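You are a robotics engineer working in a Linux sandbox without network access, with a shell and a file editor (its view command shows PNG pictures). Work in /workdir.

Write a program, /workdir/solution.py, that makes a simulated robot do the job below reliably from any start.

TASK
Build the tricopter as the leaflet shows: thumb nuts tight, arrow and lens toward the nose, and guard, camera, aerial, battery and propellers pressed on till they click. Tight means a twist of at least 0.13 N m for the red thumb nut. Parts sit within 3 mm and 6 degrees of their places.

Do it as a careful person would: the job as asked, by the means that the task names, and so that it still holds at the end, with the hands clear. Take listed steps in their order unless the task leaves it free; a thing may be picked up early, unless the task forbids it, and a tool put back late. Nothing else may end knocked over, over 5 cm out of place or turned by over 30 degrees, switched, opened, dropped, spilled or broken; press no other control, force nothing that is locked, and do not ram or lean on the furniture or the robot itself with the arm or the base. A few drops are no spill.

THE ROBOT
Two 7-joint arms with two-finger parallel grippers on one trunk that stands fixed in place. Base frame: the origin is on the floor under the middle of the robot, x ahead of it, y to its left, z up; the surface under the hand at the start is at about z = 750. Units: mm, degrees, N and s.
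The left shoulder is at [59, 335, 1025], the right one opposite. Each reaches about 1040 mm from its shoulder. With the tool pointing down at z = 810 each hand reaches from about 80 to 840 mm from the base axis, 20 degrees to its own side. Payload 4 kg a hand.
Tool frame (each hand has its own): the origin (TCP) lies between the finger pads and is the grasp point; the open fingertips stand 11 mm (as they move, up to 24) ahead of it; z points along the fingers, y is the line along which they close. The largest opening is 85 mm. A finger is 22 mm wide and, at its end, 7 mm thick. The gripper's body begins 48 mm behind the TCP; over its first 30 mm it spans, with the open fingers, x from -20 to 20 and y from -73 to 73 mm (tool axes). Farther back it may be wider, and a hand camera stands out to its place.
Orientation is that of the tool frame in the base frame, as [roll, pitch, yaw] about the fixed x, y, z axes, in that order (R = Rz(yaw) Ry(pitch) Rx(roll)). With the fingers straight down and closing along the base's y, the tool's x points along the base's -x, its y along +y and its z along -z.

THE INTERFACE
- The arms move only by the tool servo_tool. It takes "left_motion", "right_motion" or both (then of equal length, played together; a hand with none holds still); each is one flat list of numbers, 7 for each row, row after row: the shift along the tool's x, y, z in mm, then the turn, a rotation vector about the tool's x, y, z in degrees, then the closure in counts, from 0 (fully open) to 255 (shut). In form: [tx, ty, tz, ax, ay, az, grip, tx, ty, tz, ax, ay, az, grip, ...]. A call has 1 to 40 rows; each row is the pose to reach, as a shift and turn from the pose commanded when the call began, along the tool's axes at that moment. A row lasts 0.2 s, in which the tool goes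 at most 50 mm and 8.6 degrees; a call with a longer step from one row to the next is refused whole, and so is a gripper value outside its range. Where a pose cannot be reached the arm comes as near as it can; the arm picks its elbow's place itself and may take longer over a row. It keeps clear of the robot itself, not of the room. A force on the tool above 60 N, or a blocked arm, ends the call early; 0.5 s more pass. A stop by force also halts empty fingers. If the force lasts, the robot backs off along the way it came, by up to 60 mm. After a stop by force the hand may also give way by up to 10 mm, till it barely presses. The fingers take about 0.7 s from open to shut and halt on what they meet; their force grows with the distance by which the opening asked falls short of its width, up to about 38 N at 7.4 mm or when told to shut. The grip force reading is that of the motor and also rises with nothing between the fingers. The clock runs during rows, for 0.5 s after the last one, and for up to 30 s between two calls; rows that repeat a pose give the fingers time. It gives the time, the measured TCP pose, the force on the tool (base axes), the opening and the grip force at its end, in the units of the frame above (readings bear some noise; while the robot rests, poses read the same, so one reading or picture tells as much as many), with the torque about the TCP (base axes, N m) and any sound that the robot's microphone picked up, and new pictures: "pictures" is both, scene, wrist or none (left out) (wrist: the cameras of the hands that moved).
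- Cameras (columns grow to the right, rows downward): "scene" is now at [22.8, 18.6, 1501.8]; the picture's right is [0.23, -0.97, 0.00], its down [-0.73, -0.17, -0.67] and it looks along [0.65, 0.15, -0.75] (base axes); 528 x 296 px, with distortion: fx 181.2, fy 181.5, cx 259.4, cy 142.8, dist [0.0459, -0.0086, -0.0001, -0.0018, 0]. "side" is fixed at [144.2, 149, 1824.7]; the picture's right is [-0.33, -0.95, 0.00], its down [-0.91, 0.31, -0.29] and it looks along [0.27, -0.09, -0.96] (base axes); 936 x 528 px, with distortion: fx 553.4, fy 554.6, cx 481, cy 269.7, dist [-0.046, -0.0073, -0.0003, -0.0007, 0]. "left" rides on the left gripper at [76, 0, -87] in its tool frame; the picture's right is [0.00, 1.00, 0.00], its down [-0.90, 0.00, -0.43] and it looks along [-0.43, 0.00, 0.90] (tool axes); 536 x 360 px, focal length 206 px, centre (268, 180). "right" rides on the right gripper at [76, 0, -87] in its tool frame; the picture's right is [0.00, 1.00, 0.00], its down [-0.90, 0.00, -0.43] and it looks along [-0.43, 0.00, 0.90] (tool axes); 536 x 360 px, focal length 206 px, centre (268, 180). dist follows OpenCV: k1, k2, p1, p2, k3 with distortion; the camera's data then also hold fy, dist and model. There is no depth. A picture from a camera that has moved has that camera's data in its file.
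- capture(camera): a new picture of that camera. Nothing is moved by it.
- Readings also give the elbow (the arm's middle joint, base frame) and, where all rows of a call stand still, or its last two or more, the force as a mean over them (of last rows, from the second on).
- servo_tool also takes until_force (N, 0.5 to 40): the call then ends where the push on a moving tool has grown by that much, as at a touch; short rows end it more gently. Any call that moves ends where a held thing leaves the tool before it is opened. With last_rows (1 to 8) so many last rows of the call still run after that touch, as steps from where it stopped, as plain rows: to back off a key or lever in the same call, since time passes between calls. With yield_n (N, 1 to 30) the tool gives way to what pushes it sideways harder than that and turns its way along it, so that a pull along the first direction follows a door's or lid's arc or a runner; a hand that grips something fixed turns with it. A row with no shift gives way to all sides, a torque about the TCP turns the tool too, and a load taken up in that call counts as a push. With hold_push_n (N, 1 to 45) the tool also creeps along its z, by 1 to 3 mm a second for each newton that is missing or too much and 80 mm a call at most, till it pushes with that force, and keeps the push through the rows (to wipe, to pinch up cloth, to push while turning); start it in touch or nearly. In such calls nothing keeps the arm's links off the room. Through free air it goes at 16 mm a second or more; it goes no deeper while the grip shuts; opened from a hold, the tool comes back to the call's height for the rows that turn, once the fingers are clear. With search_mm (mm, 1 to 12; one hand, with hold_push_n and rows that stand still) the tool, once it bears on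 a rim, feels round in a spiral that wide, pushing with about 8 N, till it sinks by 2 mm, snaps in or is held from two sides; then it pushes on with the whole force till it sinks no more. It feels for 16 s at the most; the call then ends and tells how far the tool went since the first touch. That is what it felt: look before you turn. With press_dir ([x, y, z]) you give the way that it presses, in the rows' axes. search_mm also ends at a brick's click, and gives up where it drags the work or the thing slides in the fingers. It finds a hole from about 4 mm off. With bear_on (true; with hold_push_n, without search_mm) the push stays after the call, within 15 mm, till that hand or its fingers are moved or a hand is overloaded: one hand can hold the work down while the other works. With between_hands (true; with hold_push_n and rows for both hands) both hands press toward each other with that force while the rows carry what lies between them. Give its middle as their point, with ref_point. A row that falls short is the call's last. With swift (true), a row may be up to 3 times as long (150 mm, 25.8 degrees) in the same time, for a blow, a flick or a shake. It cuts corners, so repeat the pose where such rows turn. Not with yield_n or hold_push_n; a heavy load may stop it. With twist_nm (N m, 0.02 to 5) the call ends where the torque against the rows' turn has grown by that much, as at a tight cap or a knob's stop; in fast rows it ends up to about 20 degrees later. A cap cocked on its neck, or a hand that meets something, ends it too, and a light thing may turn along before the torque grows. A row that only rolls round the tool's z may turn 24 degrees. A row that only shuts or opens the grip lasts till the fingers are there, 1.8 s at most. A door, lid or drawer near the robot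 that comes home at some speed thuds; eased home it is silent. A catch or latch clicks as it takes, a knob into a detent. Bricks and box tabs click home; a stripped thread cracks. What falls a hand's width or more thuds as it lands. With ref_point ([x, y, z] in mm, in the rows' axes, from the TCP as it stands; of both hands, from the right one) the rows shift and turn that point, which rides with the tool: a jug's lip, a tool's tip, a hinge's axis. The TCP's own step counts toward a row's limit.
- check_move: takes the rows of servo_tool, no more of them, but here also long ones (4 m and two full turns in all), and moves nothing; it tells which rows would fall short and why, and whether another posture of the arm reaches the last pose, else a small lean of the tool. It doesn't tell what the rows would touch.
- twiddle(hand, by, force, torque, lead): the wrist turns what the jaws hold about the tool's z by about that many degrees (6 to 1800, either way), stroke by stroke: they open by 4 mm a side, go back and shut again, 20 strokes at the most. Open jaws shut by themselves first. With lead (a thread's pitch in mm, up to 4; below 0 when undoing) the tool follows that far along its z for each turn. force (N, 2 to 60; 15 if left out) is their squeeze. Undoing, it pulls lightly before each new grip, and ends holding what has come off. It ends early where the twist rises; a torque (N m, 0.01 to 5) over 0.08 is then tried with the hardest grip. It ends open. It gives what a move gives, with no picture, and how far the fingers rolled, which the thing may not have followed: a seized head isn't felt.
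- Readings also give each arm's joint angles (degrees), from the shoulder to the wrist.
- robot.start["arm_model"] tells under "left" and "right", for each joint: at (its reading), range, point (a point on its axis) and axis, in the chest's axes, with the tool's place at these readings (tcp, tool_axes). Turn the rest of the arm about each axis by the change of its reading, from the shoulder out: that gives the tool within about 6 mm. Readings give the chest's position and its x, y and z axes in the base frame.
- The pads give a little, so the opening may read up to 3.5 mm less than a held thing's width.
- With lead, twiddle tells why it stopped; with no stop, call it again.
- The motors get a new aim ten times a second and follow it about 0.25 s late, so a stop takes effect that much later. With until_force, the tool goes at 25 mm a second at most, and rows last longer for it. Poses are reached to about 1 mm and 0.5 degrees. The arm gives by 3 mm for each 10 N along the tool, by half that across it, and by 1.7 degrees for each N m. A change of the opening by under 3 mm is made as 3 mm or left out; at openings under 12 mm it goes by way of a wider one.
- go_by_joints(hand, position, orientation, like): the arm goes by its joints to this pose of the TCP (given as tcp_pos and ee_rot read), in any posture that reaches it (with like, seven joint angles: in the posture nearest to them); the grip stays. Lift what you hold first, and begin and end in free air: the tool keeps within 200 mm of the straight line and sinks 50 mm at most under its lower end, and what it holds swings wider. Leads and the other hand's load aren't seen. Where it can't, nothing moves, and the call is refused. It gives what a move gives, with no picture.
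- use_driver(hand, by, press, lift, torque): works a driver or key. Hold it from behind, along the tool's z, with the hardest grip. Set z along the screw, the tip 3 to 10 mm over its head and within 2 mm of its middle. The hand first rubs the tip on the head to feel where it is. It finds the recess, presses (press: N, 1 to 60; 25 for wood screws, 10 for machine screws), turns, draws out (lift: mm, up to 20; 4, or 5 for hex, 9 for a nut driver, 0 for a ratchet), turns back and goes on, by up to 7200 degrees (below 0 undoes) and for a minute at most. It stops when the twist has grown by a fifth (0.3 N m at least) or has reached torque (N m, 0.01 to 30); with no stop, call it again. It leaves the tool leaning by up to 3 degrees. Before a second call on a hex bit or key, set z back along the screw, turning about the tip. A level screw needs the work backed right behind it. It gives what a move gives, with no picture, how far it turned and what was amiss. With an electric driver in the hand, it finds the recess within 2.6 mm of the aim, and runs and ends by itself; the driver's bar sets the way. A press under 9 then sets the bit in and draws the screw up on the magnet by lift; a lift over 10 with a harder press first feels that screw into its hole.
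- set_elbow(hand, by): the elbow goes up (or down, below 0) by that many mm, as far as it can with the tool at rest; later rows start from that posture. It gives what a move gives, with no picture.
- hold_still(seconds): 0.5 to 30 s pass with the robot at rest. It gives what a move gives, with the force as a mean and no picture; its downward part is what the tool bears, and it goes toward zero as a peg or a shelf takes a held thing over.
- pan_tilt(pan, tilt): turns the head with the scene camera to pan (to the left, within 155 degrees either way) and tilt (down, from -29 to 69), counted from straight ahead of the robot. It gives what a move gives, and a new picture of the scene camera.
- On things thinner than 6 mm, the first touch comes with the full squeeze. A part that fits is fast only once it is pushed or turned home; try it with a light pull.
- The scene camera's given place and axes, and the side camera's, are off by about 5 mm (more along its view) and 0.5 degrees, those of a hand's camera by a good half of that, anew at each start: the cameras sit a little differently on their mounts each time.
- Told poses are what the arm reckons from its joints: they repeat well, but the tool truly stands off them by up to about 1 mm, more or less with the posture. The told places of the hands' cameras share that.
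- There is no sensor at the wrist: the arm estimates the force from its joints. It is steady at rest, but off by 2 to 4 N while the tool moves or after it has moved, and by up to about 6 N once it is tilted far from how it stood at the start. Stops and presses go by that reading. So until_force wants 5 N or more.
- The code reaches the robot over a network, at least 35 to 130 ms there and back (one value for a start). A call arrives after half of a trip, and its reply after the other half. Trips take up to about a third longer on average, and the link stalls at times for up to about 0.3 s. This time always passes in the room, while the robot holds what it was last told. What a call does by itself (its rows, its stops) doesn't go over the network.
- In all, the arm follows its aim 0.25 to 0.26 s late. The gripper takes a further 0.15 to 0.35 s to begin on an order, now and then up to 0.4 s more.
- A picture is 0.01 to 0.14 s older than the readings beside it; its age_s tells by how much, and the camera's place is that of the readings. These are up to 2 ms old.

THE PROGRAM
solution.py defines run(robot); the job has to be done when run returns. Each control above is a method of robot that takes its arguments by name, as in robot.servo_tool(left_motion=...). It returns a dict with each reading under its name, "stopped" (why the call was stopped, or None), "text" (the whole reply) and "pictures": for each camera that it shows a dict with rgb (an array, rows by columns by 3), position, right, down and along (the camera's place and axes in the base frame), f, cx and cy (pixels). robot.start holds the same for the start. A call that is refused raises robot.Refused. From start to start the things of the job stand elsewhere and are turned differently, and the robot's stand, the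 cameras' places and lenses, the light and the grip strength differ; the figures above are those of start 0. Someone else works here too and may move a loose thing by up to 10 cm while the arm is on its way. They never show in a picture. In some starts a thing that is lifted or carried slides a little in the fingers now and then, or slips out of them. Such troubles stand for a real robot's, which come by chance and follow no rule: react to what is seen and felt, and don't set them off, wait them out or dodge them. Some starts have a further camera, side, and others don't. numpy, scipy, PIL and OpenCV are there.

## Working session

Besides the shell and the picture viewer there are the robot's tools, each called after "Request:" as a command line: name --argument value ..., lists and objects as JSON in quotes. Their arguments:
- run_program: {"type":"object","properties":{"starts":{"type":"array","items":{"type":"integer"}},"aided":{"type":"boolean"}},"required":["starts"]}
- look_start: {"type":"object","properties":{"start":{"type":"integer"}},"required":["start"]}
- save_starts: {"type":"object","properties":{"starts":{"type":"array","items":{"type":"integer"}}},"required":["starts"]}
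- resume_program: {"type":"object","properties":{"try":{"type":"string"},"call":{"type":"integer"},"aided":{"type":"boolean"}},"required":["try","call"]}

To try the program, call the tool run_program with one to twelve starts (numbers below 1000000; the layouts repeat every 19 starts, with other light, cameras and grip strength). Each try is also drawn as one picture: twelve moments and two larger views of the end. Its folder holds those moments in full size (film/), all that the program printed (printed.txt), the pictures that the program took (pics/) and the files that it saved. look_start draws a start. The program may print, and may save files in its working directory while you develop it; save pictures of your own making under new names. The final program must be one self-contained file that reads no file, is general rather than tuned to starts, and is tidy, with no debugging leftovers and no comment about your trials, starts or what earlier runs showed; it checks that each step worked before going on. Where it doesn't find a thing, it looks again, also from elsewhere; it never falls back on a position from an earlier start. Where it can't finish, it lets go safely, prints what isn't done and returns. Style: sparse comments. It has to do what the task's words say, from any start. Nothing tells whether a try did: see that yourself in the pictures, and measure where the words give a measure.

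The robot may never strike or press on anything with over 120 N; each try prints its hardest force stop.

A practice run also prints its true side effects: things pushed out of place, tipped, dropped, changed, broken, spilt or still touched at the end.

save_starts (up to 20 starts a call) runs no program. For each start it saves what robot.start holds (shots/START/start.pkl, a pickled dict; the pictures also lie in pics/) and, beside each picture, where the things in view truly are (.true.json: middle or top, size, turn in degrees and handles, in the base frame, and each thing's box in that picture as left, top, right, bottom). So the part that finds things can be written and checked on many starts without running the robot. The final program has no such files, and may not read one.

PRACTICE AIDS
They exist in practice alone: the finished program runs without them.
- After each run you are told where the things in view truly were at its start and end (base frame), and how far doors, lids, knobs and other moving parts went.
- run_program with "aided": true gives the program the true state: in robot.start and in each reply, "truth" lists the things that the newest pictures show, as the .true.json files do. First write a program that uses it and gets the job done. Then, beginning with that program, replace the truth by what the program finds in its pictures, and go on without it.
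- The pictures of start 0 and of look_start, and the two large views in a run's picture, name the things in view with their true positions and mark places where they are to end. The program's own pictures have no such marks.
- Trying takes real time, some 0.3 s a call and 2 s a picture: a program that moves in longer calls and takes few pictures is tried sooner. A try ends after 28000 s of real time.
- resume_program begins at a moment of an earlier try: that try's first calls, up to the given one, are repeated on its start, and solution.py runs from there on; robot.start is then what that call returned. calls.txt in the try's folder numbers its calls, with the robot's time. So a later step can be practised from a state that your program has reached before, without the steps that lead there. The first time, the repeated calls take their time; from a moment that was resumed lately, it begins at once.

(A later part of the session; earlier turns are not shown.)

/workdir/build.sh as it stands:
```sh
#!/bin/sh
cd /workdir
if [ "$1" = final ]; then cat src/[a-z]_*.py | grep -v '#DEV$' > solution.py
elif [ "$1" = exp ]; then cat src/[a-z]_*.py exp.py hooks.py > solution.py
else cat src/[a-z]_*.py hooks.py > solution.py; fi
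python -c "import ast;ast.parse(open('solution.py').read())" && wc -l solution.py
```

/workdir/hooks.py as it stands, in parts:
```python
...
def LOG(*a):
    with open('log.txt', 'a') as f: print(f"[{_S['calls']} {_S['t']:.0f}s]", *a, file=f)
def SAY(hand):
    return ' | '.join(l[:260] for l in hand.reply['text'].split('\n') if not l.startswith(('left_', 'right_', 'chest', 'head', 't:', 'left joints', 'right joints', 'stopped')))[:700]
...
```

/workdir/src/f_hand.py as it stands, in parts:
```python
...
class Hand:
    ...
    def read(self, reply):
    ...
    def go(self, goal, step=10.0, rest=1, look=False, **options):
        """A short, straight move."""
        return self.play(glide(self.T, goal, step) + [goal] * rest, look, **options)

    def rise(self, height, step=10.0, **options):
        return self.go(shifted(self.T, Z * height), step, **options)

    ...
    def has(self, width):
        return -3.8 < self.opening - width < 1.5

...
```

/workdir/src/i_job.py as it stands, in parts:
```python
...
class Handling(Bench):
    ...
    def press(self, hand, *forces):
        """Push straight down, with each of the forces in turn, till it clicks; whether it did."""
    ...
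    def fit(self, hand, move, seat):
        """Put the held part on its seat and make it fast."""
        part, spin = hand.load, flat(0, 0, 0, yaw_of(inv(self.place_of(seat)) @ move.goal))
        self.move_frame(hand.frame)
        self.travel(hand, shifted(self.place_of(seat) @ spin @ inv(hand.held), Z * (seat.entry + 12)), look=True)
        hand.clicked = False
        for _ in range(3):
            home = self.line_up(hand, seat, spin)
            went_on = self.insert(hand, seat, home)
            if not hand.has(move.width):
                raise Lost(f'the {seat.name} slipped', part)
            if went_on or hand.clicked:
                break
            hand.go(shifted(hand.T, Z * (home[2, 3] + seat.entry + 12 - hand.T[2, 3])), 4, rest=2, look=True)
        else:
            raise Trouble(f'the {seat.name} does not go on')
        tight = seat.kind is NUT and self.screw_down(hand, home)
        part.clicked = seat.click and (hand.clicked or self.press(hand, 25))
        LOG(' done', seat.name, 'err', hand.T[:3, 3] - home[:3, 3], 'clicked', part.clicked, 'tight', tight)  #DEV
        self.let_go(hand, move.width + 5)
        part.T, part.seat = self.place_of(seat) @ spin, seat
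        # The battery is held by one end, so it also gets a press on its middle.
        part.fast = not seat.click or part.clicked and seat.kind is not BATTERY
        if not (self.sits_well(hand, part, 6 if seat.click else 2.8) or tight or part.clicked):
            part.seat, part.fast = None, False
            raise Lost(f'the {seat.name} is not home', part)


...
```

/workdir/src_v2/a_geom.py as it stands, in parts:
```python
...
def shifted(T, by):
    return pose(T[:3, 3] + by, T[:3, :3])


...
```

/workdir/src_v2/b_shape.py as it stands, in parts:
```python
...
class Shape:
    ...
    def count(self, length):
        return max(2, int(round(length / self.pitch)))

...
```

```bash
cd /workdir; echo "OPT=dict(until=99,dump=1,limit=9000)" > devopts.py; rm -f STOP; ./build.sh; df -h . | tail -1; du -sh runs; sed -n '/def press(/,/def sits_well/p' src/i_job.py
```

```text
1927 solution.py
/dev/vda        252G  3.7G   78G   5% /
2.2G	runs
    def press(self, hand, *forces):
        """Push straight down, with each of the forces in turn, till it clicks; whether it did."""
        hand.clicked = False
        for force in forces:
            if not hand.clicked:
                start, push = hand.T, np.clip(force - hand.force[2], 6, 40)
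                hand.rise(-2 - 0.75 * push, 2, until_force=push)
                LOG(' press', force, 'went', hand.T[:3, 3] - start[:3, 3], hand.force, (hand.stopped or '')[:60], SAY(hand), hand.clicked)  #DEV
        return hand.clicked

    def plan_press(self, part):
        """The hand, and its pose, that best sets its shut fingertips on top of a part."""
        top = apply(part.T, Z * part.kind.shape.corners[:, 2].max()) + Z * finger_reach(0)
        relief, options = self.relief(part), []
        for hand, yaw in itertools.product(self.hands, range(0, 360, 15)):
            T = pose(top, pointing(yaw))
            cost = max(hand.strain(T), hand.strain(shifted(T, Z * HOVER))) + relief.cost(apply(T, hand_points(0)))
            options.append((cost + 0.5 * hand.is_at(hand.parking, 20, 10) + norm(turn_of(inv(hand.T) @ T)) / 400, hand, T))
        return min(options, key=lambda option: option[0])

    def press_home(self, part):
        """Press a part that sits on its seat till it clicks."""
        cost, hand, tips = self.plan_press(part)
        LOG('press home', part.seat.name, hand.name, round(cost, 1), round(lean_and_yaw(tips)[1]))  #DEV
        if not np.isfinite(cost):
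            raise Trouble(f'no way to press the {part.seat.name}')
        tips = hand.frame @ inv(self.frame) @ tips
        hand.aim_fingers(0)
        self.travel(hand, shifted(tips, Z * 17))
        hand.go(shifted(tips, Z * -2), 2, until_force=7)
        part.clicked = self.press(hand, *(30, 42)[:2 - part.clicked]) or part.clicked
        hand.rise(HOVER, 8, look=True)
        part.fast = part.clicked or self.sits_well(hand, part, 1.5)
        if not part.fast:
            seat, part.seat = part.seat, None
            raise Lost(f'the {seat.name} does not click', part)

    def screw_down(self, hand, home):
        """Turn the held nut, stroke by stroke, till it keeps holding against the hardest grip; whether it did."""
        width, yaw = hand.opening, lean_and_yaw(hand.T)[1] + 30
        centre, height = (home @ hand.held)[:2, 3], hand.T[2, 3] - home[2, 3]
        nut, hand.load, turned, held_back = hand.load, None, 0, 0
        for sweep in [150] + [180] * 10 + [90] * 14:
            if turned:
                hand.roll(-back, 20)
                hand.go(pose((*centre, home[2, 3] + height), pointing(yaw)), 3, rest=0)
                hand.set_fingers(0)
                if not hand.has(width):
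                    self.let_go(hand, width + 8)
                    raise Lost('a thumb nut did not take', nut)
            advance = np.clip(height, 0, PITCH * sweep / 360)
            hand.roll(sweep, 20 if sweep > 90 else 7, advance)
            turned, height, back = turned + sweep, height - advance, 180 if sweep > 90 else 90
            twist, slipped = hand.twist, not hand.has(width)
            LOG('  stroke', turned, 'err', hand.T[:3, 3] - home[:3, 3], 'f', hand.force, 'op', hand.opening, 'j7', hand.joints[6], hand.stopped, SAY(hand))  #DEV
            hand.set_fingers(width + 8)
            LOG('   twist', round(twist - hand.twist, 2))  #DEV
            if turned > THREAD:
                held_back = max(0, held_back + (0.08 if slipped else min(twist - hand.twist - 0.03, 0.15)))
            if held_back > 0.3:
                return True
        return False

    def sits_well(self, hand, part, play=2.8):
```

```bash
cd /workdir; python - <<'E'
def sub(f,a,b):
    s=open(f).read(); assert s.count(a)==1,(f,a,s.count(a)); open(f,'w').write(s.replace(a,b))
J='src/i_job.py'
sub(J,'''whether it did."""
        hand.clicked = False
        for force''','''whether it did."""
        for force''')
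sub(J,'''        hand.go(shifted(tips, Z * -2), 2, until_force=7)
        part.clicked = self.press(hand, *(30, 42)[:2 - part.clicked]) or part.clicked
''','''        hand.clicked = False
        hand.go(shifted(tips, Z * -2), 2, until_force=7)
        part.clicked = self.press(hand, 30) or part.clicked or self.press(hand, 42)
''')
sub(J,'''    def press(self, hand, *forces):
        """Push straight down, with each of the forces in turn, till it clicks; whether it did."""
        for force in forces:
            if not hand.clicked:
                start, push = hand.T, np.clip(force - hand.force[2], 6, 40)
                hand.rise(-2 - 0.75 * push, 2, until_force=push)
                LOG(' press', force, 'went', hand.T[:3, 3] - start[:3, 3], hand.force, (hand.stopped or '')[:60], SAY(hand), hand.clicked)  #DEV
        return hand.clicked
''','''    def press(self, hand, force):
        """Push straight down with that force, unless it has clicked already; whether it has."""
        if not hand.clicked:
            start = hand.T  #DEV
            push = np.clip(force - hand.force[2], 6, 40)
            hand.rise(-2 - 0.75 * push, 2, until_force=push)
            LOG(' press', force, 'went', hand.T[:3, 3] - start[:3, 3], hand.force, (hand.stopped or '')[:60], SAY(hand), hand.clicked)  #DEV
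        return hand.clicked
''')
sub(J,"part.clicked = seat.click and (hand.clicked or self.press(hand, 25))","part.clicked = seat.click and self.press(hand, 25)")
E
./build.sh
```

```text
1927 solution.py
```

Request:
run_program --starts '[25,26,27,28,29,30,31,32,33,34,35,36]'

```text
start 25: the program did not end by itself; ended at 108 s after 19 calls; force stops 0; side effects: none; picture: runs/018_start25/film.png
truly, at the start (base frame, mm): motor arm middle [405.0, 235.0, 768.0], turned -114.0 degrees; motor arm middle [479.0, 265.0, 768.0], turned -92.0 degrees; motor arm middle [607.0, 134.0, 768.0], turned 97.0 degrees; clamp plate middle [682.0, 261.0, 756.0], turned -169.0 degrees; damper sleeve middle [458.0, -295.0, 756.0], turned 55.0 degrees; damper sleeve middle [506.0, -169.0, 756.0], turned 99.0 degrees; damper sleeve middle [360.0, -91.0, 756.0], turned 98.0 degrees; damper sleeve middle [582.0, -302.0, 756.0], turned 6.0 degrees; flight board middle [673.0, -159.0, 764.0], turned -51.0 degrees; red thumb nut middle [543.0, 111.0, 757.0], turned 178.0 degrees; red thumb nut middle [418.0, 88.0, 757.0], turned 126.0 degrees; red thumb nut middle [694.0, 108.0, 757.0], turned -135.0 degrees; board guard middle [539.0, -235.0, 760.0], turned 58.0 degrees; small camera middle [442.0, -68.0, 760.0], turned -16.0 degrees; flight battery middle [729.0, -23.0, 759.0], turned -179.0 degrees; stub aerial middle [392.0, -176.0, 756.0], turned -71.0 degrees
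truly, at the end (base frame, mm): motor arm middle [405.0, 235.0, 768.0], turned -114.0 degrees; motor arm middle [479.0, 265.0, 768.0], turned -92.0 degrees; motor arm middle [607.0, 134.0, 768.0], turned 97.0 degrees; clamp plate middle [682.0, 261.0, 756.0], turned -169.0 degrees; damper sleeve middle [458.0, -295.0, 756.0], turned 55.0 degrees; damper sleeve middle [360.0, -91.0, 756.0], turned 98.0 degrees; damper sleeve middle [582.0, -302.0, 756.0], turned 6.0 degrees; flight board middle [673.0, -159.0, 764.0], turned -51.0 degrees; red thumb nut middle [543.0, 111.0, 757.0], turned 178.0 degrees; red thumb nut middle [418.0, 88.0, 757.0], turned 126.0 degrees; red thumb nut middle [694.0, 108.0, 757.0], turned -135.0 degrees; board guard middle [539.0, -235.0, 760.0], turned 58.0 degrees; small camera middle [442.0, -68.0, 760.0], turned -16.0 degrees; flight battery middle [729.0, -23.0, 759.0], turned -179.0 degrees; stub aerial middle [392.0, -176.0, 756.0], turned -71.0 degrees; green propeller middle [646.0, -321.0, 757.0], turned 139.0 degrees

start 26: the program ran to its end; ended at 1370 s after 512 calls; force stops 0; side effects: none; picture: runs/018_start26/film.png
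truly, at the start (base frame, mm): motor arm middle [379.0, 227.0, 768.0], turned 98.0 degrees; motor arm middle [427.0, 368.0, 768.0], turned -76.0 degrees; motor arm middle [566.0, 223.0, 768.0], turned 107.0 degrees; clamp plate middle [694.0, 227.0, 756.0], turned 73.0 degrees; damper sleeve middle [564.0, -138.0, 756.0], turned 58.0 degrees; damper sleeve middle [754.0, -84.0, 756.0], turned -162.0 degrees; damper sleeve middle [762.0, 312.0, 756.0], turned 10.0 degrees; damper sleeve middle [694.0, -122.0, 756.0], turned 85.0 degrees; flight board middle [568.0, -48.0, 764.0], turned -111.0 degrees; red thumb nut middle [585.0, 365.0, 757.0], turned -139.0 degrees; red thumb nut middle [466.0, 233.0, 757.0], turned 115.0 degrees; red thumb nut middle [655.0, 386.0, 757.0], turned -107.0 degrees; board guard middle [643.0, -46.0, 760.0], turned -16.0 degrees; small camera middle [476.0, -41.0, 760.0], turned 23.0 degrees; flight battery middle [513.0, -207.0, 759.0], turned -110.0 degrees; stub aerial middle [442.0, 49.0, 756.0], turned -84.0 degrees
truly, at the end (base frame, mm): motor arm middle [486.0, 80.0, 769.0], turned -179.0 degrees; motor arm middle [552.0, 15.0, 768.0], turned -90.0 degrees; motor arm middle [551.0, 145.0, 768.0], turned 91.0 degrees; clamp plate middle [543.0, 80.0, 768.0], turned -90.0 degrees; damper sleeve middle [626.0, 64.0, 760.0], turned 74.0 degrees; damper sleeve middle [626.0, 96.0, 760.0], turned -148.0 degrees; damper sleeve middle [593.0, 96.0, 760.0], turned 26.0 degrees; damper sleeve middle [594.0, 64.0, 760.0], turned -140.0 degrees; flight board middle [610.0, 80.0, 770.0], turned -90.0 degrees; red thumb nut middle [551.0, 43.0, 773.0], turned 146.0 degrees; red thumb nut middle [551.0, 117.0, 773.0], turned 54.0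 degrees; red thumb nut middle [514.0, 80.0, 773.0], turned 179.0 degrees; board guard middle [609.0, 80.0, 779.0], turned 0.0 degrees; small camera middle [664.0, 80.0, 765.0], turned -90.0 degrees; flight battery middle [554.0, 80.0, 775.0], turned -91.0 degrees; stub aerial middle [515.0, 48.0, 773.0], turned 133.0 degrees
the tricopter is built

start 27: the program ran to its end; ended at 1387 s after 524 calls; force stops 0; side effects: none; picture: runs/018_start27/film.png
truly, at the start (base frame, mm): motor arm middle [540.0, 209.0, 768.0], turned 159.0 degrees; motor arm middle [527.0, 320.0, 768.0], turned 60.0 degrees; motor arm middle [371.0, 126.0, 768.0], turned -81.0 degrees; clamp plate middle [832.0, 325.0, 756.0], turned 47.0 degrees; damper sleeve middle [617.0, -42.0, 756.0], turned 7.0 degrees; damper sleeve middle [400.0, -139.0, 756.0], turned -151.0 degrees; damper sleeve middle [610.0, -147.0, 756.0], turned 51.0 degrees; damper sleeve middle [687.0, -56.0, 756.0], turned -51.0 degrees; flight board middle [719.0, -118.0, 764.0], turned -68.0 degrees; red thumb nut middle [631.0, 217.0, 757.0], turned 124.0 degrees; red thumb nut middle [449.0, 218.0, 757.0], turned -39.0 degrees; red thumb nut middle [717.0, 78.0, 757.0], turned 155.0 degrees; board guard middle [528.0, -169.0, 760.0], turned -138.0 degrees; small camera middle [444.0, 99.0, 760.0], turned 108.0 degrees; flight battery middle [626.0, -252.0, 759.0], turned -103.0 degrees; stub aerial middle [460.0, -71.0, 756.0], turned 116.0 degrees
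truly, at the end (base frame, mm): motor arm middle [551.0, 146.0, 768.0], turned 90.0 degrees; motor arm middle [551.0, 15.0, 768.0], turned -90.0 degrees; motor arm middle [486.0, 80.0, 769.0], turned 180.0 degrees; clamp plate middle [543.0, 80.0, 768.0], turned -90.0 degrees; damper sleeve middle [626.0, 96.0, 760.0], turned 26.0 degrees; damper sleeve middle [625.0, 64.0, 760.0], turned -122.0 degrees; damper sleeve middle [594.0, 64.0, 760.0], turned 36.0 degrees; damper sleeve middle [593.0, 96.0, 760.0], turned 173.0 degrees; flight board middle [610.0, 80.0, 770.0], turned -90.0 degrees; red thumb nut middle [514.0, 80.0, 773.0], turned 63.0 degrees; red thumb nut middle [551.0, 43.0, 773.0], turned -104.0 degrees; red thumb nut middle [551.0, 117.0, 773.0], turned 90.0 degrees; board guard middle [609.0, 80.0, 779.0], turned 180.0 degrees; small camera middle [664.0, 80.0, 765.0], turned -90.0 degrees; flight battery middle [554.0, 80.0, 775.0], turned -91.0 degrees; stub aerial middle [515.0, 48.0, 773.0], turned 167.0 degrees
the right hand fell short on its way (None)
the aerial slipped
the propeller slid in the fingers
the tricopter is built

start 28: the program did not end by itself; ended at 353 s after 108 calls; force stops 0; side effects: none; picture: runs/018_start28/film.png
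truly, at the start (base frame, mm): motor arm middle [427.0, 174.0, 768.0], turned -83.0 degrees; motor arm middle [734.0, 253.0, 768.0], turned -94.0 degrees; motor arm middle [629.0, 153.0, 768.0], turned -58.0 degrees; clamp plate middle [580.0, 300.0, 756.0], turned 47.0 degrees; damper sleeve middle [742.0, -274.0, 756.0], turned -84.0 degrees; damper sleeve middle [527.0, 154.0, 756.0], turned -103.0 degrees; damper sleeve middle [739.0, 70.0, 756.0], turned 132.0 degrees; damper sleeve middle [741.0, -99.0, 756.0], turned -139.0 degrees; flight board middle [696.0, -155.0, 764.0], turned -64.0 degrees; red thumb nut middle [443.0, 77.0, 757.0], turned 147.0 degrees; red thumb nut middle [473.0, 312.0, 757.0], turned 29.0 degrees; red thumb nut middle [657.0, -83.0, 757.0], turned -155.0 degrees; board guard middle [487.0, -284.0, 760.0], turned 23.0 degrees; small camera middle [741.0, -212.0, 760.0], turned -95.0 degrees; flight battery middle [601.0, -212.0, 759.0], turned -92.0 degrees; stub aerial middle [622.0, -265.0, 756.0], turned 165.0 degrees
truly, at the end (base frame, mm): motor arm middle [551.0, -35.0, 768.0], turned -90.0 degrees; motor arm middle [486.0, 30.0, 768.0], turned 180.0 degrees; motor arm middle [551.0, 95.0, 768.0], turned 90.0 degrees; clamp plate middle [543.0, 30.0, 768.0], turned -90.0 degrees; damper sleeve middle [742.0, -274.0, 756.0], turned -84.0 degrees; damper sleeve middle [527.0, 154.0, 756.0], turned -103.0 degrees; damper sleeve middle [739.0, 70.0, 756.0], turned 132.0 degrees; damper sleeve middle [741.0, -99.0, 756.0], turned -139.0 degrees; flight board middle [696.0, -155.0, 764.0], turned -64.0 degrees; red thumb nut middle [551.0, 67.0, 775.0], turned -168.0 degrees; red thumb nut middle [473.0, 312.0, 757.0],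 turned 29.0 degrees; red thumb nut middle [657.0, -83.0, 757.0], turned -155.0 degrees; board guard middle [487.0, -284.0, 760.0], turned 23.0 degrees; small camera middle [741.0, -212.0, 760.0], turned -95.0 degrees; flight battery middle [601.0, -212.0, 759.0], turned -92.0 degrees; stub aerial middle [622.0, -265.0, 756.0], turned 165.0 degrees

start 29: the program ran to its end; ended at 1366 s after 528 calls; force stops 0; side effects: none; picture: runs/018_start29/film.png
truly, at the start (base frame, mm): motor arm middle [358.0, 211.0, 768.0], turned 35.0 degrees; motor arm middle [344.0, 20.0, 768.0], turned 100.0 degrees; motor arm middle [503.0, 184.0, 768.0], turned -149.0 degrees; clamp plate middle [646.0, 278.0, 756.0], turned 177.0 degrees; damper sleeve middle [341.0, -227.0, 756.0], turned -4.0 degrees; damper sleeve middle [384.0, -175.0, 756.0], turned 90.0 degrees; damper sleeve middle [329.0, -151.0, 756.0], turned 103.0 degrees; damper sleeve middle [659.0, 103.0, 756.0], turned -135.0 degrees; flight board middle [622.0, -162.0, 764.0], turned -116.0 degrees; red thumb nut middle [458.0, 282.0, 757.0], turned 67.0 degrees; red thumb nut middle [700.0, 104.0, 757.0], turned 6.0 degrees; red thumb nut middle [367.0, -100.0, 757.0], turned -12.0 degrees; board guard middle [674.0, 23.0, 760.0], turned -106.0 degrees; small camera middle [477.0, -259.0, 760.0], turned 72.0 degrees; flight battery middle [451.0, -164.0, 759.0], turned 151.0 degrees; stub aerial middle [506.0, -152.0, 756.0], turned 85.0 degrees
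truly, at the end (base frame, mm): motor arm middle [502.0, -85.0, 768.0], turned -90.0 degrees; motor arm middle [437.0, -21.0, 769.0], turned -179.0 degrees; motor arm middle [502.0, 45.0, 768.0], turned 90.0 degrees; clamp plate middle [494.0, -20.0, 768.0], turned -90.0 degrees; damper sleeve middle [544.0, -36.0, 760.0], turned 41.0 degrees; damper sleeve middle [576.0, -4.0, 760.0], turned 120.0 degrees; damper sleeve middle [544.0, -4.0, 760.0], turned 130.0 degrees; damper sleeve middle [575.0, -36.0, 760.0], turned -149.0 degrees; flight board middle [560.0, -20.0, 770.0], turned -90.0 degrees; red thumb nut middle [502.0, 17.0, 773.0], turned 2.0 degrees; red thumb nut middle [464.0, -20.0, 773.0], turned -80.0 degrees; red thumb nut middle [501.0, -57.0, 773.0], turned -40.0 degrees; board guard middle [559.0, -20.0, 779.0], turned -90.0 degrees; small camera middle [614.0, -20.0, 765.0], turned -90.0 degrees; flight battery middle [505.0, -20.0, 775.0], turned 90.0 degrees; stub aerial middle [465.0, -52.0, 773.0], turned -15.0 degrees
the tricopter is built

start 30: the program ran to its end; ended at 967 s after 280 calls; force stops 0; side effects: none; picture: runs/018_start30/film.png
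truly, at the start (base frame, mm): motor arm middle [380.0, 244.0, 768.0], turned 83.0 degrees; motor arm middle [464.0, 227.0, 768.0], turned 82.0 degrees; motor arm middle [522.0, 345.0, 768.0], turned 96.0 degrees; clamp plate middle [651.0, 372.0, 756.0], turned 56.0 degrees; damper sleeve middle [657.0, -153.0, 756.0], turned -52.0 degrees; damper sleeve middle [566.0, -43.0, 756.0], turned 10.0 degrees; damper sleeve middle [751.0, -239.0, 756.0], turned 19.0 degrees; damper sleeve middle [598.0, -46.0, 756.0], turned 154.0 degrees; flight board middle [764.0, -105.0, 764.0], turned -81.0 degrees; red thumb nut middle [421.0, 340.0, 757.0], turned 79.0 degrees; red thumb nut middle [734.0, 45.0, 757.0], turned 19.0 degrees; red thumb nut middle [605.0, 162.0, 757.0], turned 108.0 degrees; board guard middle [535.0, -240.0, 760.0], turned 104.0 degrees; small camera middle [705.0, -227.0, 760.0], turned -54.0 degrees; flight battery middle [663.0, -74.0, 759.0], turned 0.0 degrees; stub aerial middle [686.0, -8.0, 756.0], turned 151.0 degrees
truly, at the end (base frame, mm): motor arm middle [504.0, 99.0, 774.0], turned 173.0 degrees; motor arm middle [576.0, 157.0, 774.0], turned 83.0 degrees; motor arm middle [633.0, 84.0, 770.0], turned -7.0 degrees; clamp plate middle [570.0, 100.0, 772.0], turned 174.0 degrees; damper sleeve middle [657.0, -153.0, 756.0], turned -52.0 degrees; damper sleeve middle [410.0, -81.0, 756.0], turned -9.0 degrees; damper sleeve middle [751.0, -239.0, 756.0], turned 19.0 degrees; damper sleeve middle [598.0, -46.0, 756.0], turned 154.0 degrees; flight board middle [764.0, -105.0, 764.0], turned -81.0 degrees; red thumb nut middle [421.0, 340.0, 757.0], turned 79.0 degrees; red thumb nut middle [734.0, 45.0, 757.0], turned 19.0 degrees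; red thumb nut middle [532.0, 96.0, 778.0], turned -51.0 degrees; board guard middle [535.0, -240.0, 760.0], turned 104.0 degrees; small camera middle [705.0, -227.0, 760.0], turned -54.0 degrees; flight battery middle [663.0, -74.0, 759.0], turned 0.0 degrees; stub aerial middle [686.0, -8.0, 756.0], turned 151.0 degrees
a thumb nut did not take
a thumb nut did not take
the thumb nut is not where it was
the thumb nut is not where it was
the thumb nut is not where it was
the thumb nut is not where it was
not done: left thumb nut, right thumb nut, tail thumb nut, sleeve 1, sleeve 2, sleeve 3, sleeve 4, board, guard, aerial, camera, battery, left propeller, right propeller, tail propeller

start 31: the program ran to its end; ended at 1326 s after 507 calls; force stops 0; side effects: none; picture: runs/018_start31/film.png
truly, at the start (base frame, mm): motor arm middle [380.0, 254.0, 768.0], turned 77.0 degrees; motor arm middle [579.0, 212.0, 768.0], turned -88.0 degrees; motor arm middle [670.0, 172.0, 768.0], turned 116.0 degrees; clamp plate middle [491.0, 191.0, 756.0], turned 98.0 degrees; damper sleeve middle [625.0, -135.0, 756.0], turned 158.0 degrees; damper sleeve middle [609.0, 103.0, 756.0], turned -2.0 degrees; damper sleeve middle [427.0, -58.0, 756.0], turned 37.0 degrees; damper sleeve middle [460.0, 75.0, 756.0], turned 3.0 degrees; flight board middle [572.0, -181.0, 764.0], turned -123.0 degrees; red thumb nut middle [544.0, 306.0, 757.0], turned -121.0 degrees; red thumb nut middle [672.0, 260.0, 757.0], turned 84.0 degrees; red thumb nut middle [455.0, 294.0, 757.0], turned -17.0 degrees; board guard middle [588.0, -297.0, 760.0], turned 62.0 degrees; small camera middle [702.0, -60.0, 760.0], turned -4.0 degrees; flight battery middle [476.0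, -247.0, 759.0], turned 85.0 degrees; stub aerial middle [612.0, -63.0, 756.0], turned 55.0 degrees
truly, at the end (base frame, mm): motor arm middle [486.0, 31.0, 769.0], turned 179.0 degrees; motor arm middle [551.0, -35.0, 768.0], turned -90.0 degrees; motor arm middle [553.0, 96.0, 768.0], turned 88.0 degrees; clamp plate middle [543.0, 31.0, 768.0], turned -90.0 degrees; damper sleeve middle [593.0, 14.0, 760.0], turned 127.0 degrees; damper sleeve middle [593.0, 46.0, 760.0], turned 36.0 degrees; damper sleeve middle [625.0, 14.0, 760.0], turned 52.0 degrees; flight board middle [610.0, 30.0, 770.0], turned -90.0 degrees; red thumb nut middle [514.0, 31.0, 773.0], turned 164.0 degrees; red thumb nut middle [552.0, 67.0, 773.0], turned 0.0 degrees; red thumb nut middle [551.0, -7.0, 773.0], turned -99.0 degrees; board guard middle [609.0, 30.0, 779.0], turned -90.0 degrees; small camera middle [664.0, 30.0, 765.0], turned -90.0 degrees; flight battery middle [554.0, 31.0, 775.0], turned 89.0 degrees; stub aerial middle [515.0, -1.0, 773.0], turned -17.0 degrees; green propeller middle [551.0, -74.0, 786.0], turned -91.0 degrees
the guard slid in the fingers
the tricopter is built

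start 32: the program did not end by itself; ended at 117 s after 22 calls; force stops 0; side effects: tc arm is still touched; picture: runs/018_start32/film.png
truly, at the start (base frame, mm): motor arm middle [420.0, 263.0, 768.0], turned -171.0 degrees; motor arm middle [497.0, 410.0, 768.0], turned -67.0 degrees; motor arm middle [582.0, 273.0, 768.0], turned -88.0 degrees; clamp plate middle [718.0, 388.0, 756.0], turned -156.0 degrees; damper sleeve middle [713.0, 271.0, 756.0], turned 83.0 degrees; damper sleeve middle [442.0, -201.0, 756.0], turned -118.0 degrees; damper sleeve middle [657.0, 296.0, 756.0], turned 26.0 degrees; damper sleeve middle [503.0, 32.0, 756.0], turned 96.0 degrees; flight board middle [741.0, 0.0, 764.0], turned -54.0 degrees; red thumb nut middle [764.0, 293.0, 757.0], turned 3.0 degrees; red thumb nut middle [629.0, 378.0, 757.0], turned 128.0 degrees; red thumb nut middle [520.0, 227.0, 757.0], turned -180.0 degrees; board guard middle [636.0, -206.0, 760.0], turned -68.0 degrees; small camera middle [387.0, -210.0, 760.0], turned 118.0 degrees; flight battery middle [582.0, 9.0, 759.0], turned -162.0 degrees; stub aerial middle [457.0, -39.0, 756.0], turned -47.0 degrees
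truly, at the end (base frame, mm): motor arm middle [420.0, 263.0, 768.0], turned -171.0 degrees; motor arm middle [497.0, 410.0, 768.0], turned -67.0 degrees; motor arm middle [581.0, 273.0, 768.0], turned -88.0 degrees; clamp plate middle [718.0, 388.0, 756.0], turned -156.0 degrees; damper sleeve middle [713.0, 271.0, 756.0], turned 83.0 degrees; damper sleeve middle [442.0, -201.0, 756.0], turned -118.0 degrees; damper sleeve middle [657.0, 296.0, 756.0], turned 26.0 degrees; damper sleeve middle [503.0, 32.0, 756.0], turned 96.0 degrees; flight board middle [741.0, 0.0, 764.0], turned -54.0 degrees; red thumb nut middle [764.0, 293.0, 757.0], turned 3.0 degrees; red thumb nut middle [629.0, 378.0, 757.0], turned 128.0 degrees; red thumb nut middle [520.0, 227.0, 757.0], turned -180.0 degrees; board guard middle [636.0, -206.0, 760.0], turned -68.0 degrees; small camera middle [387.0, -210.0, 760.0], turned 118.0 degrees; flight battery middle [582.0, 9.0, 759.0], turned -162.0 degrees; stub aerial middle [457.0, -39.0, 756.0], turned -47.0 degrees

start 33: the program ran to its end; ended at 1386 s after 526 calls; force stops 0; side effects: none; picture: runs/018_start33/film.png
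truly, at the start (base frame, mm): motor arm middle [571.0, 104.0, 768.0], turned -17.0 degrees; motor arm middle [471.0, 14.0, 768.0], turned -176.0 degrees; motor arm middle [455.0, 235.0, 768.0], turned -22.0 degrees; clamp plate middle [611.0, 213.0, 756.0], turned 176.0 degrees; damper sleeve middle [565.0, 37.0, 756.0], turned 142.0 degrees; damper sleeve middle [746.0, -106.0, 756.0], turned 147.0 degrees; damper sleeve middle [694.0, 90.0, 756.0], turned -114.0 degrees; damper sleeve middle [786.0, -306.0, 756.0], turned 86.0 degrees; flight board middle [672.0, -215.0, 764.0], turned -91.0 degrees; red thumb nut middle [614.0, -172.0, 757.0], turned -155.0 degrees; red thumb nut middle [762.0, 221.0, 757.0], turned 122.0 degrees; red thumb nut middle [424.0, 122.0, 757.0], turned 158.0 degrees; board guard middle [617.0, -393.0, 760.0], turned 121.0 degrees; small camera middle [453.0, -153.0, 760.0], turned 17.0 degrees; flight battery middle [731.0, 16.0, 759.0], turned -10.0 degrees; stub aerial middle [506.0, -159.0, 756.0], turned -64.0 degrees
truly, at the end (base frame, mm): motor arm middle [552.0, -135.0, 768.0], turned -89.0 degrees; motor arm middle [486.0, -70.0, 769.0], turned -180.0 degrees; motor arm middle [552.0, -5.0, 768.0], turned 89.0 degrees; clamp plate middle [544.0, -70.0, 768.0], turned -90.0 degrees; damper sleeve middle [593.0, -53.0, 760.0], turned 170.0 degrees; damper sleeve middle [625.0, -86.0, 760.0], turned 117.0 degrees; damper sleeve middle [625.0, -54.0, 760.0], turned -129.0 degrees; damper sleeve middle [594.0, -86.0, 760.0], turned 84.0 degrees; flight board middle [610.0, -70.0, 770.0], turned -90.0 degrees; red thumb nut middle [514.0, -70.0, 773.0], turned -179.0 degrees; red thumb nut middle [552.0, -107.0, 773.0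], turned 31.0 degrees; red thumb nut middle [551.0, -33.0, 773.0], turned 97.0 degrees; board guard middle [609.0, -70.0, 778.0], turned 180.0 degrees; small camera middle [664.0, -70.0, 764.0], turned -90.0 degrees; flight battery middle [555.0, -70.0, 775.0], turned -90.0 degrees; stub aerial middle [516.0, -102.0, 773.0], turned 129.0 degrees
the tricopter is built

start 34: the program ran to its end; ended at 1425 s after 552 calls; force stops 0; side effects: none; picture: runs/018_start34/film.png
truly, at the start (base frame, mm): motor arm middle [453.0, 373.0, 768.0], turned -82.0 degrees; motor arm middle [515.0, 320.0, 768.0], turned -88.0 degrees; motor arm middle [582.0, 353.0, 768.0], turned -72.0 degrees; clamp plate middle [689.0, 218.0, 756.0], turned -108.0 degrees; damper sleeve middle [433.0, -71.0, 756.0], turned -129.0 degrees; damper sleeve middle [662.0, -75.0, 756.0], turned -130.0 degrees; damper sleeve middle [895.0, -195.0, 756.0], turned 158.0 degrees; damper sleeve middle [811.0, -230.0, 756.0], turned -165.0 degrees; flight board middle [749.0, -163.0, 764.0], turned -117.0 degrees; red thumb nut middle [767.0, 314.0, 757.0], turned -121.0 degrees; red thumb nut middle [663.0, 365.0, 757.0], turned -42.0 degrees; red thumb nut middle [769.0, 70.0, 757.0], turned 112.0 degrees; board guard middle [631.0, -190.0, 760.0], turned -105.0 degrees; small camera middle [741.0, -62.0, 760.0], turned -119.0 degrees; flight battery middle [494.0, -239.0, 759.0], turned -24.0 degrees; stub aerial middle [472.0, 49.0, 756.0], turned 52.0 degrees
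truly, at the end (base frame, mm): motor arm middle [536.0, 80.0, 769.0], turned -179.0 degrees; motor arm middle [601.0, 145.0, 768.0], turned 91.0 degrees; motor arm middle [602.0, 15.0, 768.0], turned -90.0 degrees; clamp plate middle [594.0, 80.0, 768.0], turned -90.0 degrees; damper sleeve middle [675.0, 96.0, 760.0], turned -114.0 degrees; damper sleeve middle [675.0, 64.0, 760.0], turned -130.0 degrees; damper sleeve middle [643.0, 64.0, 760.0], turned 160.0 degrees; damper sleeve middle [643.0, 96.0, 760.0], turned -164.0 degrees; flight board middle [660.0, 80.0, 770.0], turned -90.0 degrees; red thumb nut middle [564.0, 80.0, 773.0], turned 123.0 degrees; red thumb nut middle [601.0, 43.0, 773.0], turned -116.0 degrees; red thumb nut middle [601.0, 117.0, 773.0], turned 151.0 degrees; board guard middle [659.0, 80.0, 779.0], turned -90.0 degrees; small camera middle [714.0, 80.0, 765.0], turned -90.0 degrees; flight battery middle [605.0, 80.0, 775.0], turned -90.0 degrees; stub aerial middle [565.0, 48.0, 773.0], turned 78.0 degrees
the motor arm is not where it was
the battery slid in the fingers
the tricopter is built

start 35: the program ran to its end; ended at 1418 s after 527 calls; force stops 0; side effects: none; picture: runs/018_start35/film.png
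truly, at the start (base frame, mm): motor arm middle [330.0, 305.0, 768.0], turned -77.0 degrees; motor arm middle [351.0, 93.0, 768.0], turned 120.0 degrees; motor arm middle [629.0, 192.0, 768.0], turned -10.0 degrees; clamp plate middle [499.0, 206.0, 756.0], turned -30.0 degrees; damper sleeve middle [681.0, -76.0, 756.0], turned 157.0 degrees; damper sleeve middle [530.0, -60.0, 756.0], turned -52.0 degrees; damper sleeve middle [448.0, -60.0, 756.0], turned 116.0 degrees; damper sleeve middle [398.0, -220.0, 756.0], turned 77.0 degrees; flight board middle [585.0, -205.0, 764.0], turned -82.0 degrees; red thumb nut middle [331.0, 214.0, 757.0], turned 163.0 degrees; red thumb nut middle [623.0, -54.0, 757.0], turned 166.0 degrees; red thumb nut middle [584.0, 113.0, 757.0], turned 17.0 degrees; board guard middle [480.0, -256.0, 760.0], turned 13.0 degrees; small camera middle [655.0, -288.0, 760.0], turned -37.0 degrees; flight battery middle [624.0, -131.0, 759.0], turned -40.0 degrees; stub aerial middle [515.0, -107.0, 756.0], turned -167.0 degrees
truly, at the end (base frame, mm): motor arm middle [435.0, 30.0, 769.0], turned -179.0 degrees; motor arm middle [501.0, -35.0, 768.0], turned -89.0 degrees; motor arm middle [500.0, 95.0, 768.0], turned 91.0 degrees; clamp plate middle [492.0, 30.0, 768.0], turned -90.0 degrees; damper sleeve middle [543.0, 46.0, 760.0], turned 158.0 degrees; damper sleeve middle [575.0, 46.0, 760.0], turned -36.0 degrees; damper sleeve middle [575.0, 14.0, 760.0], turned 111.0 degrees; damper sleeve middle [542.0, 14.0, 760.0], turned 138.0 degrees; flight board middle [559.0, 30.0, 770.0], turned -90.0 degrees; red thumb nut middle [501.0, -7.0, 773.0], turned 116.0 degrees; red thumb nut middle [464.0, 30.0, 773.0], turned 132.0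 degrees; red thumb nut middle [501.0, 67.0, 773.0], turned -30.0 degrees; board guard middle [559.0, 30.0, 779.0], turned 0.0 degrees; small camera middle [613.0, 30.0, 765.0], turned -90.0 degrees; flight battery middle [503.0, 30.0, 775.0], turned -90.0 degrees; stub aerial middle [465.0, -2.0, 773.0], turned 106.0 degrees
the left hand fell short on its way (None)
the left hand fell short on its way (None)
the left hand fell short on its way (None)
the left hand fell short on its way (None)
not done: right propeller

start 36: the program ran to its end; ended at 1267 s after 447 calls; force stops 0; side effects: none; picture: runs/018_start36/film.png
truly, at the start (base frame, mm): motor arm middle [500.0, 298.0, 768.0], turned 177.0 degrees; motor arm middle [413.0, 104.0, 768.0], turned -96.0 degrees; motor arm middle [548.0, 179.0, 768.0], turned -144.0 degrees; clamp plate middle [669.0, 223.0, 756.0], turned -178.0 degrees; damper sleeve middle [736.0, 84.0, 756.0], turned 116.0 degrees; damper sleeve middle [634.0, 140.0, 756.0], turned 38.0 degrees; damper sleeve middle [692.0, -391.0, 756.0], turned -9.0 degrees; damper sleeve middle [428.0, -167.0, 756.0], turned -69.0 degrees; flight board middle [725.0, -232.0, 764.0], turned -122.0 degrees; red thumb nut middle [383.0, -110.0, 757.0], turned 171.0 degrees; red thumb nut middle [426.0, 203.0, 757.0], turned -54.0 degrees; red thumb nut middle [727.0, -161.0, 757.0], turned -22.0 degrees; board guard middle [639.0, -330.0, 760.0], turned -139.0 degrees; small camera middle [499.0, -153.0, 760.0], turned 139.0 degrees; flight battery middle [422.0, -243.0, 759.0], turned 154.0 degrees; stub aerial middle [731.0, -74.0, 756.0], turned -143.0 degrees
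truly, at the end (base frame, mm): motor arm middle [485.0, -20.0, 768.0], turned 180.0 degrees; motor arm middle [551.0, -85.0, 768.0], turned -89.0 degrees; motor arm middle [550.0, 45.0, 768.0], turned 90.0 degrees; clamp plate middle [542.0, -21.0, 768.0], turned -90.0 degrees; damper sleeve middle [592.0, -36.0, 760.0], turned 113.0 degrees; damper sleeve middle [625.0, -5.0, 760.0], turned 28.0 degrees; damper sleeve middle [593.0, -4.0, 760.0], turned 5.0 degrees; damper sleeve middle [625.0, -37.0, 760.0], turned -39.0 degrees; flight board middle [609.0, -21.0, 770.0], turned -90.0 degrees; red thumb nut middle [551.0, 17.0, 773.0], turned 127.0 degrees; red thumb nut middle [551.0, -57.0, 773.0], turned -127.0 degrees; red thumb nut middle [514.0, -20.0, 773.0], turned -52.0 degrees; board guard middle [609.0, -20.0, 779.0], turned -180.0 degrees; small camera middle [499.0, -153.0, 760.0], turned 139.0 degrees; flight battery middle [422.0, -243.0, 759.0], turned 154.0 degrees; stub aerial middle [731.0, -74.0, 756.0], turned -143.0 degrees
the right hand fell short on its way (None)
the right hand fell short on its way (None)
the right hand fell short on its way (None)
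the right hand fell short on its way (None)
not done: aerial, camera, battery, left propeller, right propeller, tail propeller
```

```bash
cd /workdir; for s in 25 28 32; do echo == $s; tail -3 runs/018_start$s/log.txt | cut -c1-200; tail -3 runs/018_start$s/printed.txt; tail -2 runs/018_start$s/calls.txt | cut -c1-200; ls -la --time-style=full-iso runs/018_start$s/log.txt; done; dmesg 2>/dev/null | tail -20; free -m
```

```text
== 25
[18 75s] stock camera [(0.68, 440.0, -72.0, 750.0, 75)]
[18 75s] CHECKPOINT 0 real 323
[18 75s] fetch motor arm left cost 1.3 tip [66.  0.  3.] at [613.88  69.42 750.11]
18 74.8 s servo_tool
19 107.7 s servo_tool
-rw-r--r-- 1 agent agent 1625 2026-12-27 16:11:26.618584894 +0000 runs/018_start25/log.txt
== 28
[102 339s]    twist -0.01
[106 347s]   stroke 1410 err [-0.47  0.55  1.8 ] f [-5.   2.   0.1] op 22.4 j7 116.2 None 
[107 350s]    twist 0.01
107 350.1 s servo_tool
108 353.0 s servo_tool
-rw-r--r-- 1 agent agent 7181 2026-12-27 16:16:51.934570284 +0000 runs/018_start28/log.txt
== 32
[19 109s] relocate motor arm [0.51, 0.51, 0.43] 0.85 moved [ 0.12 -0.8  -0.21] -0.0 z 749.78
[22 117s]  shut: op 16.0 of 16 err [-0.23  0.08  0.42] f [-1.5  0.   0.9] 40.0
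[22 117s]  taken 0.83 0.34 179 [-0.31 -0.63 -0.05 -0.06 -0.11  0.35]
21 115.4 s servo_tool
22 116.8 s servo_tool
-rw-r--r-- 1 agent agent 1867 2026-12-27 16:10:53.962586360 +0000 runs/018_start32/log.txt
               total        used        free      shared  buff/cache   available
Mem:            3984         369        2875          13         970        3615
Swap:              0           0           0
```

```bash
cd /workdir; grep -h "TROUBLE" /dev/null runs/018*/log.txt -H | cut -c1-150; grep -h CHECKPOINT runs/018_start26/log.txt | tail -1
```

```text
runs/018_start27/log.txt:[410 1016s] TROUBLE Trouble the right hand fell short on its way (None)
runs/018_start27/log.txt:[411 1019s] TROUBLE Lost the aerial slipped
runs/018_start27/log.txt:[475 1248s] TROUBLE Slid the propeller slid in the fingers
runs/018_start30/log.txt:[178 484s] TROUBLE Lost a thumb nut did not take
runs/018_start30/log.txt:[201 546s] TROUBLE Lost a thumb nut did not take
runs/018_start30/log.txt:[223 662s] TROUBLE Trouble the thumb nut is not where it was
runs/018_start30/log.txt:[241 760s] TROUBLE Trouble the thumb nut is not where it was
runs/018_start30/log.txt:[259 860s] TROUBLE Trouble the thumb nut is not where it was
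runs/018_start30/log.txt:[277 958s] TROUBLE Trouble the thumb nut is not where it was
runs/018_start31/log.txt:[392 974s] TROUBLE Slid the guard slid in the fingers
runs/018_start34/log.txt:[41 178s] TROUBLE Lost the motor arm is not where it was
runs/018_start34/log.txt:[485 1249s] TROUBLE Slid the battery slid in the fingers
runs/018_start35/log.txt:[480 1235s] TROUBLE Trouble the left hand fell short on its way (None)
runs/018_start35/log.txt:[495 1293s] TROUBLE Trouble the left hand fell short on its way (None)
runs/018_start35/log.txt:[510 1352s] TROUBLE Trouble the left hand fell short on its way (None)
runs/018_start35/log.txt:[525 1410s] TROUBLE Trouble the left hand fell short on its way (None)
runs/018_start36/log.txt:[393 988s] TROUBLE Trouble the right hand fell short on its way (None)
runs/018_start36/log.txt:[410 1077s] TROUBLE Trouble the right hand fell short on its way (None)
runs/018_start36/log.txt:[427 1168s] TROUBLE Trouble the right hand fell short on its way (None)
runs/018_start36/log.txt:[444 1256s] TROUBLE Trouble the right hand fell short on its way (None)
[504 1346s] CHECKPOINT 19 real 2792
```

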